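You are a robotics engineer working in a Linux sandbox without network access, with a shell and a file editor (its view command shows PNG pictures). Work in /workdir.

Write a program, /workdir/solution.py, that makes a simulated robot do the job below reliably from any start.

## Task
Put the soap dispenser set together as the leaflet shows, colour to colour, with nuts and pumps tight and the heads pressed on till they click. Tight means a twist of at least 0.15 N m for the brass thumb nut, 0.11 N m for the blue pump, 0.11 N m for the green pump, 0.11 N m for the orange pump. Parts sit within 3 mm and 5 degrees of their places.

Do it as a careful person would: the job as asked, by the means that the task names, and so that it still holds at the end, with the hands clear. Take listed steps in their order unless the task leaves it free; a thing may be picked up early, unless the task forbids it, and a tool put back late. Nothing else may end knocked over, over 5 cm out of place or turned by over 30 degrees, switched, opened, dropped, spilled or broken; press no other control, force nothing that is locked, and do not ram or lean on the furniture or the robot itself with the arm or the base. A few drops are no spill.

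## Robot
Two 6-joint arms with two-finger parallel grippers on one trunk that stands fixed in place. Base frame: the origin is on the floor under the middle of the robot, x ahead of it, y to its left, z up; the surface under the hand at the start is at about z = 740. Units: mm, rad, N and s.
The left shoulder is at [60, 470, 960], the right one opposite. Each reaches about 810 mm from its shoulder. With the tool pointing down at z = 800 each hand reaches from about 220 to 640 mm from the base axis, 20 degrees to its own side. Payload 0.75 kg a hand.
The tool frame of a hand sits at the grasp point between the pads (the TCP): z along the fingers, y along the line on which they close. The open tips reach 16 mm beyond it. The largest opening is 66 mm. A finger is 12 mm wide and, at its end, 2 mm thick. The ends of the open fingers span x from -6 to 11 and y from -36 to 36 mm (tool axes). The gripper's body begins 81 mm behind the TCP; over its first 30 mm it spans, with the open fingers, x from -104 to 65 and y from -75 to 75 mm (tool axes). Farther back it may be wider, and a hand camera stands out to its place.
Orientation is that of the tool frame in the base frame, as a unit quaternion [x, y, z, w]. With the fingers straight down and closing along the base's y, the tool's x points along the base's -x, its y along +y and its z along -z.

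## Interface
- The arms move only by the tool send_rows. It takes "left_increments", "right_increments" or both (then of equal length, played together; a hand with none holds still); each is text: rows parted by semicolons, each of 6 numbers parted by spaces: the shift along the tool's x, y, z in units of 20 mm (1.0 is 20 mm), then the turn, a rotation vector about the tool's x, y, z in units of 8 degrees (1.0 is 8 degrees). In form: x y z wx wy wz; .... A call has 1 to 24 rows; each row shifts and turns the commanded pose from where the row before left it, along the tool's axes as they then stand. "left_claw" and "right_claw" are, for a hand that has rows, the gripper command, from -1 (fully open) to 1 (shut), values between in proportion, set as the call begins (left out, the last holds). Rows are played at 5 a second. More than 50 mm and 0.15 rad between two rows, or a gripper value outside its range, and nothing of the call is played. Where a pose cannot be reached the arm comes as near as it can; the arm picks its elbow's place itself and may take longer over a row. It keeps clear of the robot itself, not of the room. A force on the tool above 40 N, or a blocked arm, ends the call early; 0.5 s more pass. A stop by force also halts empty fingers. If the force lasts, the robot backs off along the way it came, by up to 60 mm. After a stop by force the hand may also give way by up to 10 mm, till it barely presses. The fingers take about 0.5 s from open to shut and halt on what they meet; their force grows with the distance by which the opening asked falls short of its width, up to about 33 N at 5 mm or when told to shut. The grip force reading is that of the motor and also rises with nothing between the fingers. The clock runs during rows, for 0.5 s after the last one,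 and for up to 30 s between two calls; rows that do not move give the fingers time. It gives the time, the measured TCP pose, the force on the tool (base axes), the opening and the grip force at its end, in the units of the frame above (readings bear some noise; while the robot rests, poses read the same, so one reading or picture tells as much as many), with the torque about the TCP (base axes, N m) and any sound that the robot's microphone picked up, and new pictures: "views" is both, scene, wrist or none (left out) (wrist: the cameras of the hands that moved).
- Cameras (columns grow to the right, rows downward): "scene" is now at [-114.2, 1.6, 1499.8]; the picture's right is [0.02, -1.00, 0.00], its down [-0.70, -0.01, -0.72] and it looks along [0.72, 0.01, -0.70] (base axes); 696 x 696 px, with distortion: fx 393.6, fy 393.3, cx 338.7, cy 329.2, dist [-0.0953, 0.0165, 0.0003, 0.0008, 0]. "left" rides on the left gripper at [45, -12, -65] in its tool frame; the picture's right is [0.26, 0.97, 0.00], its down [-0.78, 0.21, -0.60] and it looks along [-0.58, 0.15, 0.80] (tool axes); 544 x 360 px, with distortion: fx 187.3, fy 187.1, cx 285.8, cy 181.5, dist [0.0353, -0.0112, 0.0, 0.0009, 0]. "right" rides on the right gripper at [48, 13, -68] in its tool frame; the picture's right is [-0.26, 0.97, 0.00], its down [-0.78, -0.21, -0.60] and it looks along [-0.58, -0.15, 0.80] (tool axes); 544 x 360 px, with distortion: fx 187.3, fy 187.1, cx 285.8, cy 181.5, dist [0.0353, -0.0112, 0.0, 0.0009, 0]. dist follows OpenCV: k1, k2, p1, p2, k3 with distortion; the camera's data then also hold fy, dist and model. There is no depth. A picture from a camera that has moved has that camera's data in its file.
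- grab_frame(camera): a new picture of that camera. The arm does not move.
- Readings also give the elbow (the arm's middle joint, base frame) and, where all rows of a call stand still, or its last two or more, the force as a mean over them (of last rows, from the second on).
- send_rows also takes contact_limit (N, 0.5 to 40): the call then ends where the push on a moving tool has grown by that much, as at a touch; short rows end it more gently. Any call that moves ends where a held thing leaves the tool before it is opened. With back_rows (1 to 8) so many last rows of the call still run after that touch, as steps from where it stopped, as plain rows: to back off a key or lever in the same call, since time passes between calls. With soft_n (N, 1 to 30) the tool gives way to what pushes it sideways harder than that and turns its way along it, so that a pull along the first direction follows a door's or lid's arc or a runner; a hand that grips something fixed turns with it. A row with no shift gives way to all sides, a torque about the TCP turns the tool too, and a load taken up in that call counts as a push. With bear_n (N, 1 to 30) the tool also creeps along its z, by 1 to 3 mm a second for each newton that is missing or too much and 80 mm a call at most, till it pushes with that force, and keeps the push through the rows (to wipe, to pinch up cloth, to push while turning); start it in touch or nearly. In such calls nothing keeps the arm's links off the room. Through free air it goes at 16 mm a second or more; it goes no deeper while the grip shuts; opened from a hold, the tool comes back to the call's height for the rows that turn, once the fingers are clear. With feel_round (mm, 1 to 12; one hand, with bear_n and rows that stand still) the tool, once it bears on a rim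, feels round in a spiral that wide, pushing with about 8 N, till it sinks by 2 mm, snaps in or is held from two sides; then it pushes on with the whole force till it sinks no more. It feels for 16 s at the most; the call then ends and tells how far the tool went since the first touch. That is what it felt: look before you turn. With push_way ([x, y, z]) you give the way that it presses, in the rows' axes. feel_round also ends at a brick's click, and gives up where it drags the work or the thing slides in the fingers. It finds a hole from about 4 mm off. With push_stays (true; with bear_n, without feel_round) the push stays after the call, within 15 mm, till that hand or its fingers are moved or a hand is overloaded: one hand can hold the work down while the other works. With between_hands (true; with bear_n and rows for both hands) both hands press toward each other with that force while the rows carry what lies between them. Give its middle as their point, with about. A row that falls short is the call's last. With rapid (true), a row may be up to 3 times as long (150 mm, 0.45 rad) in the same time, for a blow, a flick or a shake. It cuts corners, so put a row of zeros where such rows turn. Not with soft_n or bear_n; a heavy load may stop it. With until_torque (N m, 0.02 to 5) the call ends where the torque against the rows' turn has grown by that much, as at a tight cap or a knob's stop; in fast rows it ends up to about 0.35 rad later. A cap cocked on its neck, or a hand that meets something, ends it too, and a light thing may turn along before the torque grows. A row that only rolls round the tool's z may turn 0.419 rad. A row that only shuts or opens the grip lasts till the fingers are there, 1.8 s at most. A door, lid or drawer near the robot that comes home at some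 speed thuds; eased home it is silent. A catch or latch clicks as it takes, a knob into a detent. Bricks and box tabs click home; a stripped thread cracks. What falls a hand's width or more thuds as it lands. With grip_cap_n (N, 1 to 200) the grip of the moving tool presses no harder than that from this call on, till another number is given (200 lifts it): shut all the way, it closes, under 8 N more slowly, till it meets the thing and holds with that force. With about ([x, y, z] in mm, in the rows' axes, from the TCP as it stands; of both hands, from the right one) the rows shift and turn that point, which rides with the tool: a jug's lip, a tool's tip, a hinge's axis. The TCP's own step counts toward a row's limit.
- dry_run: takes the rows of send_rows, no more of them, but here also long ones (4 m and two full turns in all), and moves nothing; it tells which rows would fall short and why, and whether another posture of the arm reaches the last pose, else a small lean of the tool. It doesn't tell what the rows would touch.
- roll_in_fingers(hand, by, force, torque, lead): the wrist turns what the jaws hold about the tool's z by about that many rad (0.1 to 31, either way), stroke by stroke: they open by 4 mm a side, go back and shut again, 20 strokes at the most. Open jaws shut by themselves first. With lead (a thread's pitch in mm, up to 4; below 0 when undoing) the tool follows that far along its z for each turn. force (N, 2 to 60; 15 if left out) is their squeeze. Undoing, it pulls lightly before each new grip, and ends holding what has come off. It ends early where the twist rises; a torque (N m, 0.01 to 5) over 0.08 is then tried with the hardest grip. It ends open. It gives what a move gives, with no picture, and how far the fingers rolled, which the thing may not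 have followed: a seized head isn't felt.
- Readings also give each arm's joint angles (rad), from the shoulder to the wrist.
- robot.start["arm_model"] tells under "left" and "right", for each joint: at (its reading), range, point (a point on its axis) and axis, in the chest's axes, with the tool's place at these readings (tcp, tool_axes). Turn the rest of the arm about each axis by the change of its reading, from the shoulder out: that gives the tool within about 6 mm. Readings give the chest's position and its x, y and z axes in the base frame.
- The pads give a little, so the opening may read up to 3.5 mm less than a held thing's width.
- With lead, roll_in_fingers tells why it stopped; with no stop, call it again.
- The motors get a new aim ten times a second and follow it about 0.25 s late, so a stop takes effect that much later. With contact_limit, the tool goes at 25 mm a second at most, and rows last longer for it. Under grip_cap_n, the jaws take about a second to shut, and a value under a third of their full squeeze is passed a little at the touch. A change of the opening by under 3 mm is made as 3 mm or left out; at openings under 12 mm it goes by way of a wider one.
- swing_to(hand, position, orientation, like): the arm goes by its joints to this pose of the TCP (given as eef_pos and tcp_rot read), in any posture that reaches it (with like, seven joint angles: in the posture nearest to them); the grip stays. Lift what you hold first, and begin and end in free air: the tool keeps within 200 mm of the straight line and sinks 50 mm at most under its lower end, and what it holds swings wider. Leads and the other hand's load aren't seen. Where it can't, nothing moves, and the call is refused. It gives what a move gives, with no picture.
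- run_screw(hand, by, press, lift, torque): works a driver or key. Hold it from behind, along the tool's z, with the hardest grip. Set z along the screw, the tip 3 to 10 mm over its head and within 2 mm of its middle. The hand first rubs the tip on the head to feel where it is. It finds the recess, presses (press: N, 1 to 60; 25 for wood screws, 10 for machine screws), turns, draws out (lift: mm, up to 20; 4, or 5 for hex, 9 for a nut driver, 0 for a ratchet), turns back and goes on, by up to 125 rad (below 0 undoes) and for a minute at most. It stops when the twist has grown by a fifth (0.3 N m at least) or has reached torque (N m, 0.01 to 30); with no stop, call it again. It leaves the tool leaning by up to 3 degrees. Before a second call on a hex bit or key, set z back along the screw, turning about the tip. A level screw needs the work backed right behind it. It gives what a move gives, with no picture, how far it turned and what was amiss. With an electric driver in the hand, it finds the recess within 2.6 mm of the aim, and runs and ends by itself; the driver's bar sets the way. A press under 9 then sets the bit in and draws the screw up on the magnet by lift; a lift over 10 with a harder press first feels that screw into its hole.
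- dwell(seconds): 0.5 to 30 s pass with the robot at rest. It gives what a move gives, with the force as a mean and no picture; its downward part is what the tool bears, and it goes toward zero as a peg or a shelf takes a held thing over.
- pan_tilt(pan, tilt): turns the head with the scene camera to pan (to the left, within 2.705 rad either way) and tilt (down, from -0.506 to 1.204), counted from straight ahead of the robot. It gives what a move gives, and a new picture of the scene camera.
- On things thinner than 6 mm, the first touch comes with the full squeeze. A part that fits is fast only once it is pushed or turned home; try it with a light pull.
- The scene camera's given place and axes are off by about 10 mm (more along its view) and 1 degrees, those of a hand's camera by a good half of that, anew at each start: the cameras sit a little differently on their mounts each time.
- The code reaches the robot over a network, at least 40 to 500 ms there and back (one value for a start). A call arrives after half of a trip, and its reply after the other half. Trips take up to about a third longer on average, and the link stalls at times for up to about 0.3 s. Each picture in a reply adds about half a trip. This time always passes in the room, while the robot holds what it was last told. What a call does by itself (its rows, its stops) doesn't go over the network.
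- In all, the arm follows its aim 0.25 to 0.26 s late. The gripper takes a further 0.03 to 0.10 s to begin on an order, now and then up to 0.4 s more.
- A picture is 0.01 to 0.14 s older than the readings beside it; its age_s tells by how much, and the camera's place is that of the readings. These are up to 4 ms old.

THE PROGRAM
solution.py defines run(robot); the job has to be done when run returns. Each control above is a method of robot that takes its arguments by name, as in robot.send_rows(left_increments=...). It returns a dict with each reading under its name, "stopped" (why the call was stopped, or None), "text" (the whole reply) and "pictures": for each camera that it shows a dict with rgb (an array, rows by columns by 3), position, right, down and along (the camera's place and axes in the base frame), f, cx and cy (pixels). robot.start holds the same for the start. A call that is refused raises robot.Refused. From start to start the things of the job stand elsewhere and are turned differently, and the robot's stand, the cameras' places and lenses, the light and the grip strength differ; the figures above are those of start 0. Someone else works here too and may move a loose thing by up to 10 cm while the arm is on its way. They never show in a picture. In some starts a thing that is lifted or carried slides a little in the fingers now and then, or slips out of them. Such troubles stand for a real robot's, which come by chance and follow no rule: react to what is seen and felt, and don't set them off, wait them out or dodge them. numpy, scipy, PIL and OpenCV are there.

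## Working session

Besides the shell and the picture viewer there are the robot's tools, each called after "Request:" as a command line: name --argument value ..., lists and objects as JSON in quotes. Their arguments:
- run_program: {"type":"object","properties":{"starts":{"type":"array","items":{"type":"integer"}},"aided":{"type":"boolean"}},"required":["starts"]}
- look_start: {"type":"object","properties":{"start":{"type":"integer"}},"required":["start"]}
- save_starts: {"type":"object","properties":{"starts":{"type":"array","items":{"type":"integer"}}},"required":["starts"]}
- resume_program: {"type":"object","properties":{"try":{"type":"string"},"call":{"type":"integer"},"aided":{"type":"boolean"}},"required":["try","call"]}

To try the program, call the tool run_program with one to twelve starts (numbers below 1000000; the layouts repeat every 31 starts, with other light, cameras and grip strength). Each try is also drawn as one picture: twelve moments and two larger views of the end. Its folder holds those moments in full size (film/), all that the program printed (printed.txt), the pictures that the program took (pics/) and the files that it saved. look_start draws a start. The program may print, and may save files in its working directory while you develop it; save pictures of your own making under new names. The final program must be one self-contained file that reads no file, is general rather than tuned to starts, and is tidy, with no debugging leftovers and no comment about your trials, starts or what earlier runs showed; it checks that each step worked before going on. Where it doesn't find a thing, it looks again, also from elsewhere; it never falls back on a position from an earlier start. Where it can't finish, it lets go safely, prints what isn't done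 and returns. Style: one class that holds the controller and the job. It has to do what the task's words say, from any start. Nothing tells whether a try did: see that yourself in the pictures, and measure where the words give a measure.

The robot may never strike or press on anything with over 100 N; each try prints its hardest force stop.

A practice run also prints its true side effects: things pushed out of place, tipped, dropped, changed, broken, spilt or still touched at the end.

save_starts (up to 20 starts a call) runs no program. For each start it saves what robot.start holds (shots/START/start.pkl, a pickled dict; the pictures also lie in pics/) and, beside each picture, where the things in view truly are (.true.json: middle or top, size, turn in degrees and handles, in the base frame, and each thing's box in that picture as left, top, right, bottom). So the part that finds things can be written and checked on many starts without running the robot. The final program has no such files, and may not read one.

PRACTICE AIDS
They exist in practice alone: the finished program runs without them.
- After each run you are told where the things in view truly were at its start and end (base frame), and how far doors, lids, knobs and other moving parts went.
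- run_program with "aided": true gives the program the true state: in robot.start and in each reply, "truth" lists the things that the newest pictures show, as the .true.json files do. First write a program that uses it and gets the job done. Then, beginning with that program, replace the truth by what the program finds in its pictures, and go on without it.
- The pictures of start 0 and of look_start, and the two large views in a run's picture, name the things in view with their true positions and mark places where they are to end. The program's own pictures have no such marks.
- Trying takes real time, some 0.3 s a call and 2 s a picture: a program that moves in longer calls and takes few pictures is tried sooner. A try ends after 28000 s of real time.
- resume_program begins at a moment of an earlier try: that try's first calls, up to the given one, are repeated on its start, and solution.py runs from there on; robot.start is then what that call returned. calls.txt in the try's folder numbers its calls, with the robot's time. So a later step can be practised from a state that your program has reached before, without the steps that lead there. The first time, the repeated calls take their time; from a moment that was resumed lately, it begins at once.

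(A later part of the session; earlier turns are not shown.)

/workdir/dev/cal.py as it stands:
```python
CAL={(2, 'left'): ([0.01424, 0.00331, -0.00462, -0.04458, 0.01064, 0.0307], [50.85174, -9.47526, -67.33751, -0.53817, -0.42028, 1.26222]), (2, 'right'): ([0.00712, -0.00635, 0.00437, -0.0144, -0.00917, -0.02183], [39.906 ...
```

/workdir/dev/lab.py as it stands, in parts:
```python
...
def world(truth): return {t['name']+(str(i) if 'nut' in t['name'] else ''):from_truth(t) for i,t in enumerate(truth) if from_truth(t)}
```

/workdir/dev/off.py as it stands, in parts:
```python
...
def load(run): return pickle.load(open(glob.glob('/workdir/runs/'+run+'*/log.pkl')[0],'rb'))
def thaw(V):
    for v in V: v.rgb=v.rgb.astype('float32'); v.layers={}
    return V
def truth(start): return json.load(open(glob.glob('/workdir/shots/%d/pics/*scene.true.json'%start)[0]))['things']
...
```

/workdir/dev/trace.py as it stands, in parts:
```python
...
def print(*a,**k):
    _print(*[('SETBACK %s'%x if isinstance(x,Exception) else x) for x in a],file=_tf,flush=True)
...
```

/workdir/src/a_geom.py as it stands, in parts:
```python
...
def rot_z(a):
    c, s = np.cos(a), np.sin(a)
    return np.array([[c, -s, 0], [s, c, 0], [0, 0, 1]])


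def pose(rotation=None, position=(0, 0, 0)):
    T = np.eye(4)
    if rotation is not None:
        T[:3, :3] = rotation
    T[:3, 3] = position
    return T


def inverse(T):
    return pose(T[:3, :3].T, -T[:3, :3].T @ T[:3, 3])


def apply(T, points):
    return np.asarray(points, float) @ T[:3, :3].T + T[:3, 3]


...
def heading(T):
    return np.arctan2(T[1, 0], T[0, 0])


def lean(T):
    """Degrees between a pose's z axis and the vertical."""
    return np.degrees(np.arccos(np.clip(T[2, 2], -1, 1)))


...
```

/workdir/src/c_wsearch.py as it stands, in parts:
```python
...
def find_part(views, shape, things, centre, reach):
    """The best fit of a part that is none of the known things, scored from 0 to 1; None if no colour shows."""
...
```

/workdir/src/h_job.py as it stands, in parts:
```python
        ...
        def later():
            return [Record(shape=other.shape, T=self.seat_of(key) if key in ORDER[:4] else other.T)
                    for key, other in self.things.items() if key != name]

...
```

```bash
cd /workdir
cat > dev/t45.py <<'E'
# offline survey test: t45.py [metal] RUNGLOB..
exec(open('/workdir/dev/off.py').read())
import os
if 'metal' in sys.argv:
    for sh in PUMPS.values():
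        for p in sh.pieces:
            if p.colour=='white': p.colour='metal'
ALL=[]; _fp=fit_part
def fit_part(*a,**k):
    f=_fp(*a,**k); ALL.append(f); return f
KINDS=[a for a in sys.argv if a in('nut','pump','head','bottle')] or ['nut','pump','head','bottle']
def one(run):
    out=[]; st=int(run.split('start')[1])%31
    V,Th,arms=pickle.load(open('/workdir/runs/'+run+'/log.pkl','rb')); thaw(V); Wd=pickle.load(open('/workdir/worlds/%d.pkl'%st,'rb'))
    W=world(truth(st)); G=Th['stand']@inverse(W['dispenser stand'].T@pose(rot_z(round((heading(Th['stand'])-heading(W['dispenser stand'].T))/np.pi)*np.pi)))
    things={n:Record(shape=s,T=Wd[n]) for n,s in (('stand',STAND),('leaflet',LEAFLET),('neck bar',BAR),('peg board',PEG_BOARD),('pump holder',HOLDER))}
    for n,s in [(c+' dispenser bottle',BOTTLES[c]) for c in COLOURS]+[('nut1',NUT),('nut2',NUT)]+[(c+' pump',PUMPS[c]) for c in COLOURS]+[(c+' pump head',HEADS[c]) for c in COLOURS]:
        if s.kind not in KINDS: things[n]=Record(shape=s,T=Wd[n]); continue
        ALL.clear(); f=find_part(V,s,list(things.values()),*WORKSPACE); things[n]=Record(shape=s,T=f.T); c=(s.low+s.high)/2
        w=min((w for w in W.values() if w.shape is s),key=lambda w:np.linalg.norm(w.T[:3,3]-f.T[:3,3]),default=Record(T=inverse(G)@f.T))
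        e=np.linalg.norm(apply(f.T,c)-apply(G@w.T,c)); dl=lean(f.T)-lean(w.T)
        riv=max([g.score for g in ALL if hasattr(g,'score') and np.linalg.norm(apply(g.T,s.middle)-apply(f.T,s.middle))<20 and np.arccos(min(1,g.T[:3,2]@f.T[:3,2]))>.4],default=0)
        out.append((s.kind,st,e,dl,f.score,riv))
    return out
from multiprocessing import Pool
runs=[os.path.basename(p) for p in sorted(glob.glob('/workdir/runs/03[3489]_*'))]
with Pool(2) as p: R=sum(p.map(one,runs,1),[])
for k in KINDS:
    a=np.array([r[1:] for r in R if r[0]==k]); print(k,len(a),'err',np.percentile(a[:,1],[50,90,100]),'dlean',np.percentile(abs(a[:,2]),[50,90,100]),'score',np.percentile(a[:,3],[0,5,50]),'margin',np.sort(a[:,3]-a[:,4])[:8])
E
time python dev/t45.py nut pump head; time python dev/t45.py metal pump
```

```text
nut 62 err [  1.06   2.79 271.21] dlean [0.06 0.11 0.13] score [0.51 0.59 0.75] margin [0.07 0.11 0.12 0.14 0.14 0.14 0.15 0.16]
pump 93 err [1.44 3.49 6.34] dlean [0.6  1.44 2.38] score [0.48 0.54 0.7 ] margin [0.14 0.27 0.31 0.31 0.34 0.39 0.39 0.39]
head 93 err [1.54 3.53 4.57] dlean [0.12 0.24 0.38] score [0.4  0.6  0.72] margin [0.11 0.13 0.18 0.2  0.2  0.23 0.24 0.24]
pump 93 err [1.34 3.13 6.37] dlean [0.59 1.52 3.95] score [0.45 0.54 0.69] margin [0.16 0.27 0.27 0.27 0.3  0.32 0.34 0.34]
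real	3m5.373s
user	5m35.918s
sys	0m19.702s

real	1m11.670s
user	2m10.204s
sys	0m7.256s
```

```bash
cd /workdir && wc -l src/*
```

```text
   280 src/a_geom.py
   140 src/b_shapes.py
   294 src/c_vision.py
   143 src/c_wsearch.py
   385 src/d_plan.py
   263 src/e_motion.py
   198 src/f_survey.py
   431 src/g_handling.py
   210 src/h_job.py
     4 src/z_run.py
  2348 total
```

```bash
cd /workdir && cat src/a_* src/b_*
```

```text
"""Puts the soap dispenser set together with two arms.

The hands first calibrate their joints and cameras on the stand and survey the
table. Every part is then found again from close by, gripped, measured in the
fingers and fitted, in the leaflet's order: bottles, neck bar, nuts, pumps and
heads. Each step is checked by sight or touch before the next one begins.

Lengths are in mm, angles in rad unless a name says degrees. A pose is a 4 x 4
matrix in the base frame.
"""
from collections import namedtuple
from contextlib import suppress
from functools import lru_cache
from types import SimpleNamespace as Record

import cv2
import numpy as np
from scipy.ndimage import map_coordinates
from scipy.spatial import ConvexHull
from scipy.spatial.transform import Rotation

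# ---------------------------------------------------------------- geometry

UP = np.array([0.0, 0.0, 1.0])


def rot_x(a):
    c, s = np.cos(a), np.sin(a)
    return np.array([[1, 0, 0], [0, c, -s], [0, s, c]])


def rot_y(a):
    c, s = np.cos(a), np.sin(a)
    return np.array([[c, 0, s], [0, 1, 0], [-s, 0, c]])


def rot_z(a):
    c, s = np.cos(a), np.sin(a)
    return np.array([[c, -s, 0], [s, c, 0], [0, 0, 1]])


def pose(rotation=None, position=(0, 0, 0)):
    T = np.eye(4)
    if rotation is not None:
        T[:3, :3] = rotation
    T[:3, 3] = position
    return T


def inverse(T):
    return pose(T[:3, :3].T, -T[:3, :3].T @ T[:3, 3])


def apply(T, points):
    return np.asarray(points, float) @ T[:3, :3].T + T[:3, 3]


def shifted(T, by):
    return pose(T[:3, :3], T[:3, 3] + by)


def to_pose(v):
    """The pose of a shift and a rotation vector."""
    return pose(cv2.Rodrigues(np.array(v[3:6], float))[0], v[:3])


def to_vector(T):
    return np.r_[T[:3, 3], Rotation.from_matrix(T[:3, :3]).as_rotvec()]


def nudged(T, v):
    """T shifted and turned about its own origin, both in base axes."""
    return pose(to_pose(v)[:3, :3] @ T[:3, :3], T[:3, 3] + v[:3])


def turned_about(T, point, angle):
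    """T turned about the vertical through a point."""
    return pose(rot_z(angle), point - rot_z(angle) @ point) @ T


def between(A, B, share):
    turn = to_vector(inverse(A) @ B)[3:] * share
    return pose(A[:3, :3] @ to_pose(np.r_[0, 0, 0, turn])[:3, :3],
                A[:3, 3] + share * (B[:3, 3] - A[:3, 3]))


def straight(A, B, step):
    """Poses from A (left out) to B, about a step apart."""
    move = to_vector(inverse(A) @ B)
    count = int(max(np.linalg.norm(move[:3]), 200 * np.linalg.norm(move[3:])) / step) + 1
    return [between(A, B, k / count) for k in range(1, count + 1)]


def unit(v):
    return v / (np.linalg.norm(v, axis=-1, keepdims=True) + 1e-12)


def wrap(angle, period=2 * np.pi):
    return (angle + period / 2) % period - period / 2


def heading(T):
    return np.arctan2(T[1, 0], T[0, 0])


def lean(T):
    """Degrees between a pose's z axis and the vertical."""
    return np.degrees(np.arccos(np.clip(T[2, 2], -1, 1)))


def tool_axes(azimuth, tilt, roll=0.0):
    """A tool that points down, tilted toward an azimuth and rolled about its z."""
    return rot_z(azimuth) @ rot_y(np.pi - tilt) @ rot_z(roll)


# -------------------------------------------------------------- kinematics

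HANDS = ("left", "right")
OTHER = {"left": "right", "right": "left"}
MIRROR = {"left": -1.0, "right": 1.0}
SHOULDER = {"left": np.array([60.0, 470, 960]), "right": np.array([60.0, -470, 960])}
UPPER_ARM = np.array([60.0, 0, 300])
FOREARM, HAND_LENGTH = 300.0, 199.7
JOINT_LOW = np.array([-3.0, -1.7, 0.36, -2.95, -1.75, -2.97])
JOINT_HIGH = np.array([3.0, 1.17, 2.9, 2.95, 2.1, 2.97])
JOINT_SPARE = np.array([0, 0.04, 0.08, 0.04, 0.05, 0.04])


def links(hand, q):
    """Axes of the arm's links, with the elbow's and the wrist's place."""
    s = MIRROR[hand]
    waist = rot_z(s * q[0])
    upper = waist @ rot_y(q[1])
    fore = upper @ rot_y(q[2])
    rolled = fore @ rot_z(s * q[3])
    bent = rolled @ rot_y(q[4])
    elbow = SHOULDER[hand] + upper @ UPPER_ARM
    return (upper, fore, rolled, bent, bent @ rot_z(s * q[5])), elbow, elbow + FOREARM * fore[:, 2]


def forward(hand, q):
    axes, _, wrist = links(hand, q)
    return pose(axes[4], wrist + HAND_LENGTH * axes[4][:, 2])


def joint_lines(hand, q):
    """A point on each joint's axis, and its direction."""
    (upper, fore, rolled, bent, _), elbow, wrist = links(hand, q)
    s = MIRROR[hand]
    return (np.array([SHOULDER[hand], SHOULDER[hand], elbow, wrist, wrist, wrist]),
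            np.array([s * UP, upper[:, 1], upper[:, 1], s * fore[:, 2], rolled[:, 1], s * bent[:, 2]]))


def jacobian(hand, q, point):
    places, axes = joint_lines(hand, q)
    return np.vstack([np.cross(axes, point - places).T, axes.T])


def gravity_torque(hand, q):
    """N m that the arm's own weight puts on each joint."""
    (upper, fore, _, bent, tool), elbow, wrist = links(hand, q)
    places, axes = joint_lines(hand, q)
    torque = np.zeros(6)
    for joints, mass, centre in ((2, 0.79, SHOULDER[hand] + upper @ [21, 0, 206]),
                                 (3, 0.32, elbow + 106 * fore[:, 2]),
                                 (4, 0.41, elbow + 251 * fore[:, 2]),
                                 (5, 0.12, wrist + 47 * bent[:, 2]),
                                 (6, 0.60, wrist + tool @ [-22, 0, 120])):
        arm = centre - places[:joints]
        torque[:joints] += 0.00981 * mass * (axes[:joints, 1] * arm[:, 0] - axes[:joints, 0] * arm[:, 1])
    return torque


def postures(hand, poses, low=JOINT_LOW, high=JOINT_HIGH):
    """Joint angles for many tool poses, shaped (pose, wrist flip, joint); NaN where out of reach."""
    s, upper = MIRROR[hand], np.linalg.norm(UPPER_ARM)
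    R = poses[:, :3, :3]
    wrist = poses[:, :3, 3] - HAND_LENGTH * R[:, :, 2] - SHOULDER[hand]
    azimuth = np.arctan2(wrist[:, 1], wrist[:, 0])
    cosine = ((wrist ** 2).sum(1) - upper ** 2 - FOREARM ** 2) / (2 * upper * FOREARM)
    bend = np.arccos(np.clip(cosine, -1, 1))
    pitch = (np.arctan2(np.hypot(wrist[:, 0], wrist[:, 1]), wrist[:, 2])
             - np.arctan2(FOREARM * np.sin(bend), upper + FOREARM * np.cos(bend)))
    kink = np.arctan2(UPPER_ARM[0], UPPER_ARM[2])
    ca, sa, cp, sp = np.cos(azimuth), np.sin(azimuth), np.cos(pitch + bend), np.sin(pitch + bend)
    M = np.array([[ca * cp, sa * cp, -sp], [-sa, ca, 0 * sa], [ca * sp, sa * sp, cp]]).transpose(2, 0, 1) @ R
    q = np.stack([np.stack([s * azimuth, pitch - kink, bend + kink,
                            s * np.arctan2(f * M[:, 1, 2], f * M[:, 0, 2]),
                            f * np.arccos(np.clip(M[:, 2, 2], -1, 1)),
                            s * np.arctan2(f * M[:, 2, 1], -f * M[:, 2, 0])], 1) for f in (1, -1)], 1)
    q[((q < low) | (q > high)).any(2)] = np.nan
    return q


def joint_path(hand, poses, q, spare=0.0):
    """Joint angles that follow poses from q on without a jump; None where the arm can't."""
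    path = []
    low, high = np.minimum(JOINT_LOW - spare, q - 0.005), np.maximum(JOINT_HIGH + spare, q + 0.005)
    for options in postures(hand, np.array(poses), low, high):
        jumps = np.nan_to_num(np.abs(options - q).max(1), nan=9)
        if jumps.min() > 0.6:
            return None
        q = options[jumps.argmin()]
        path.append(q)
    return path


# ------------------------------------------------------------ convex pieces

def convex(points, colour):
    """A convex piece: corners, face planes, and edges with the faces on either side."""
    points = np.asarray(points, float)
    hull = ConvexHull(points)
    face, k = np.nonzero(hull.neighbors > np.arange(len(hull.neighbors))[:, None])
    near, far = hull.equations[face], hull.equations[hull.neighbors[face, k]]
    sharp = (near[:, :3] * far[:, :3]).sum(1) < 0.99999
    corners = points[hull.vertices]
    centre = (corners.min(0) + corners.max(0)) / 2
    return Record(corners=corners, colour=colour, planes=np.unique(hull.equations.round(5), axis=0),
                  start=points[hull.simplices[face, (k + 1) % 3]][sharp],
                  end=points[hull.simplices[face, (k + 2) % 3]][sharp],
                  near=near[sharp], far=far[sharp], centre=centre, half=corners.max(0) - centre, round=False,
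                  radius=np.linalg.norm(corners - centre, axis=1).max())


def box(x, y, z, colour):
    return convex([(a, b, c) for a in x for b in y for c in z], colour)


def ring(rx, ry, z, centre=(0, 0), sides=24):
    a = np.arange(sides) * 2 * np.pi / sides
    return np.c_[centre[0] + rx * np.cos(a), centre[1] + ry * np.sin(a), np.full(sides, float(z))]


def lathe(profile, colour, centre=(0, 0), sides=24):
    """A piece about the z axis from rows of (z, radius) or (z, x radius, y radius)."""
    grow = 2 / (1 + np.cos(np.pi / sides))
    piece = convex(np.vstack([ring(grow * row[1], grow * row[-1], row[0], centre, sides)
                              for row in profile]), colour)
    piece.round = True
    return piece


def along_edges(start, end, spacing):
    """Points along line segments, with the number of the segment that each lies on."""
    length = np.linalg.norm(end - start, axis=1)
    reach = np.r_[0, np.cumsum(length)]
    at = np.arange(spacing / 2, reach[-1], spacing)
    index = np.searchsorted(reach, at) - 1
    share = (at - reach[index]) / length[index]
    return start[index] + share[:, None] * (end - start)[index], index


def distance_to(piece, points):
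    """About how far points lie outside a piece; a round one counts as the cylinder that holds it."""
    off = np.abs(points - piece.centre)
    if piece.round:
        squeeze = piece.half[0] / piece.half[1]
        beyond = np.stack([np.hypot(off[:, 0], off[:, 1] * squeeze) - piece.half[0], off[:, 2] - piece.half[2]])
    else:
        beyond = (off - piece.half).T
    distance = np.sqrt((np.maximum(beyond, 0) ** 2).sum(0)) + np.minimum(beyond.max(0), 0)
    if not piece.round and np.abs(piece.planes[:, :3]).max(1).min() < 0.999:
        distance = np.maximum(distance, (points @ piece.planes[:, :3].T + piece.planes[:, 3]).max(1))
    return distance


def pierces(piece, eye, points, limit=1.0, margin=0.0):
    """Which rays from the eye to the points meet the piece before that share of their length."""
    rays = points - eye
    hit = np.zeros(len(points), bool)
    near = np.linalg.norm(np.cross(unit(rays), piece.centre - eye), axis=1) < piece.radius + abs(margin)
    if near.any():
        slope = rays[near] @ piece.planes[:, :3].T + 1e-12
        t = (margin - piece.planes[:, :3] @ eye - piece.planes[:, 3]) / slope
        enter, leave = np.where(slope < 0, t, 0).max(1), np.where(slope > 0, t, np.inf).min(1)
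        hit[near] = (enter < leave) & (enter < limit)
    return hit


# ------------------------------------------------------ the set and the hand

TABLE = 740.0
COLOURS = ("blue", "green", "orange")
WELLS = {"blue": 85.0, "green": 0.0, "orange": -85.0}
POSTS = (143.0, -143.0)
WELL_FLOOR, POST_TOP, STUD_TOP = 10.0, 107.0, 125.5


def shape(kind, colour, pieces, holes=(), blank=None):
    corners = np.vstack([piece.corners for piece in pieces])
    coloured = [piece for piece in pieces if piece.colour == colour]
    middle = np.average([piece.centre for piece in coloured], 0, [piece.half.prod() for piece in coloured])
    return Record(kind=kind, colour=colour, pieces=pieces, holes=holes, blank=blank, corners=corners,
                  low=corners.min(0), high=corners.max(0), coloured=coloured, middle=middle)


def bottle_shape(colour):
    return shape("bottle", colour, [
        lathe([(0, 23, 33.7), (5, 23.3, 34.6), (56, 23.3, 34.6), (64, 22.6, 32), (72, 21.2, 28.4)], colour, sides=32),
        lathe([(72, 21.2, 28.4), (79, 19.1, 24.3), (86, 16.4, 19.3)], colour, sides=32),
        lathe([(86, 16.4, 19.3), (96, 11.2, 11.2)], colour, sides=32),
        lathe([(96, 11), (120, 11)], colour)], blank=box((-25, 25), (-22, 22), (12, 52), None))


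def pump_shape(colour):
    return shape("pump", colour, [
        lathe([(0, 15), (18, 15)], colour), lathe([(18, 7.5), (26, 7.5)], colour, sides=16),
        lathe([(26, 4), (38, 4)], "white", sides=16), lathe([(-30, 2), (-18.6, 6), (0, 6)], "white", sides=16),
        lathe([(-98, 2), (-30, 2)], "white", sides=12)])


def head_shape(colour):
    spout = [(x, side * half, z) for x, half in ((8, 7.3), (35.5, 3)) for side in (1, -1) for z in (15, 21.5)]
    return shape("head", colour, [lathe([(13, 13), (21.3, 13), (23, 11.2)], colour),
                                  lathe([(0, 8), (13, 8)], colour, sides=16), convex(spout, colour)])


BOTTLES = {colour: bottle_shape(colour) for colour in COLOURS}
PUMPS = {colour: pump_shape(colour) for colour in COLOURS}
HEADS = {colour: head_shape(colour) for colour in COLOURS}
NUT = shape("nut", "brass", [lathe([(6, 12), (17, 12)], "brass"), lathe([(0, 7.6), (6, 7.6)], "brass", sides=16)],
            [(0, 0, 17, 2.9), (0, 0, 0, 2.9)])
STAND = shape("stand", "dark", [box((-42.5, 42.5), (-160, 160), (0, 30), "dark")]
              + [lathe([(30, 6.5), (POST_TOP, 6.5)], "metal", (0, y), 16) for y in POSTS]
              + [lathe([(POST_TOP, 3), (STUD_TOP, 3)], "metal", (0, y), 12) for y in POSTS])
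BAR = shape("bar", "metal", [box((-21, 21), (-158, 158), (0, 6), "metal")],
            [(0, y, 6, 13) for y in WELLS.values()] + [(0, y, 6, 3.5) for y in POSTS])
REST = shape("rest", "wood", [box((-30, 30), (y - 6, y + 6), (0, 16), "wood") for y in (110, -110)]
             + [box((-6, 6), (-104, 104), (0, 4), "wood")])
PEG_BOARD = shape("peg board", "wood", [box((-30, 30), (-100, 100), (0, 12), "wood")]
                  + [lathe([(12, 7), (24, 3)], None, (0, y), 8) for y in (-65, 0, 65)])
HOLDER = shape("holder", "metal", [box((-20, 20), (-105, 105), (105, 108), "metal"),
                                   box((-40, 40), (-105, 105), (0, 4), "metal")]
               + [box((-20, 20), (y - 2, y + 2), (4, 105), "metal") for y in (103, -103)],
               [(0, y, 108, 7) for y in (-70, 0, 70)])
LEAFLET = shape("leaflet", "white", [convex([(x + dx, y, z) for x, z in ((0, 0), (134, 265)) for dx in (0, 2)
                                             for y in (-210, 210)], "white")])

SHAPES = {"stand": STAND, "neck bar": BAR, "peg board": PEG_BOARD, "pump holder": HOLDER,
          **{f"{colour} bottle": BOTTLES[colour] for colour in COLOURS}, "left nut": NUT, "right nut": NUT,
          **{f"{colour} pump": PUMPS[colour] for colour in COLOURS},
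          **{f"{colour} head": HEADS[colour] for colour in COLOURS}}
SEATS = {"neck bar": (0, POST_TOP), "left nut": (POSTS[0], 119.5), "right nut": (POSTS[1], 119.5),
         **{f"{colour} {kind}": (WELLS[colour], z) for colour in COLOURS
            for kind, z in (("bottle", WELL_FLOOR), ("pump", 120.0), ("head", 150.5))}}
RESTING = {"bar": [pose()],
           "bottle": [pose(), pose(rot_y(np.pi / 2), (0, 0, 23.3))],
           "nut": [pose(), pose(rot_x(np.pi), (0, 0, 17)), pose(rot_y(np.pi / 2), (0, 0, 12))],
           "pump": [pose(rot_y(1.54), (0, 0, 14.8)), pose(rot_y(1.33), (0, 0, 14.6))],
           "head": [pose(), pose(rot_x(np.pi), (0, 0, 23)), pose(rot_y(0.5), (0, 0, 3.9))]
           + [pose(rot_y(0.29) @ rot_x(side * np.pi / 2), (0, 0, 13)) for side in (1, -1)]}

PAD = np.array([3.0, 0.0, 10.0])
OPEN = 66.0
MOUNTS = {"left": to_pose([47.8, -12.2, -67.4, -0.544, -0.419, 1.263]),
          "right": to_pose([47.8, 12.7, -68.7, -0.448, -0.583, 1.760])}


@lru_cache(maxsize=None)
def stand_with(*names):
    """The stand with parts in their seats, as one shape."""
    return shape("stand", "dark", STAND.pieces + [convex(piece.corners + (0, *SEATS[name]), piece.colour)
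                                                  for name in names for piece in SHAPES[name].pieces])


def finger_ends(gap):
    """The tapering ends of the fingers, as the hand's camera sees them."""
    corners = [(x, y, z) for z, xs, ys in ((16.85, (-2.2, 7.6), (0.2, 1.45)), (-30, (-17.1, 17.9), (3.8, 20.6)))
               for x in xs for y in ys]
    return shape("fingers", "dark", [convex([(x, side * (gap / 2 + y), z) for x, y, z in corners], "dark")
                                     for side in (1, -1)])


def finger_roots(gap):
    """The rest of the fingers, up to the rounded knuckles below the camera."""
    profiles = (((-22, -29), (20, -29), (27, -45), (-26, -45)),
                ((-26, -45), (27, -45), (34, -52), (35, -57), (32, -64), (-26, -64)))
    return [convex([(x - back, side * (gap / 2 + y), z) for x, z in profile for y, back in ((4.5, 0), (12, 0), (30, 7))], None)
            for profile in profiles for side in (1, -1)]


def filled(x, y, z, radius):
    """Balls (x, y, z, radius) that fill a box."""
    axes = [np.linspace(low + radius, high - radius, max(2, int(np.ceil((high - low) / (1.4 * radius)))))
            if high - low > 2 * radius else [(low + high) / 2] for low, high in (x, y, z)]
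    return [(a, b, c, 1.15 * radius) for a in axes[0] for b in axes[1] for c in axes[2]]


@lru_cache(maxsize=None)
def hand_balls(gap):
    """The gripper as balls in the tool frame."""
    balls = (filled((-38, 32), (-78, 78), (-101, -72), 14.5) + filled((44, 68), (-26, 26), (-94, -68), 12)
             + filled((-118, -40), (-26, 26), (-141, -90), 18) + filled((-42, 42), (-36, 36), (-150, -100), 24)
             + [(0, 0, -175, 36), (0, 0, -205, 36)])
    finger = filled((-28, 32), (4, 32), (-72, -34), 14)
    for z in (15.2, 12, 8.5, 4.5, 0, -5, -11, -18, -26):
        share = (16.5 - z) / 46.5
        radius = max(1.4, 0.8 + 8.5 * share)
        low, high = -2.4 - 15 * share + radius, 7.8 + 11 * share - radius
        finger += [(x, 3.6 * share + radius, z, radius) for x in np.linspace(low, high, 3)]
    return np.array(balls + [(x, side * (gap / 2 + y), z, r) for side in (1, -1) for x, y, z, r in finger])


def part_balls(model):
    """A part as balls in its own frame."""
    balls = []
    for piece in model.pieces:
        radius = max(piece.half.min(), 3.0)
        apart = max(radius, piece.half.max() / 11)
        spans = [np.linspace(-1, 1, int(np.ceil(2 * (half - radius) / apart)) + 1) * (half - radius)
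                 if half > radius + 0.5 else [0.0] for half in piece.half]
        grid = np.array([(x, y, z) for x in spans[0] for y in spans[1] for z in spans[2]])
        if piece.round and len(spans[0]) > 1:
            size = np.abs(grid[:, :2]).max(0)
            grid[:, :2] /= np.maximum(np.linalg.norm(grid[:, :2] / size, axis=1), 1)[:, None]
        balls += [(*(piece.centre + point), radius) for point in grid]
    return np.array(balls)
```

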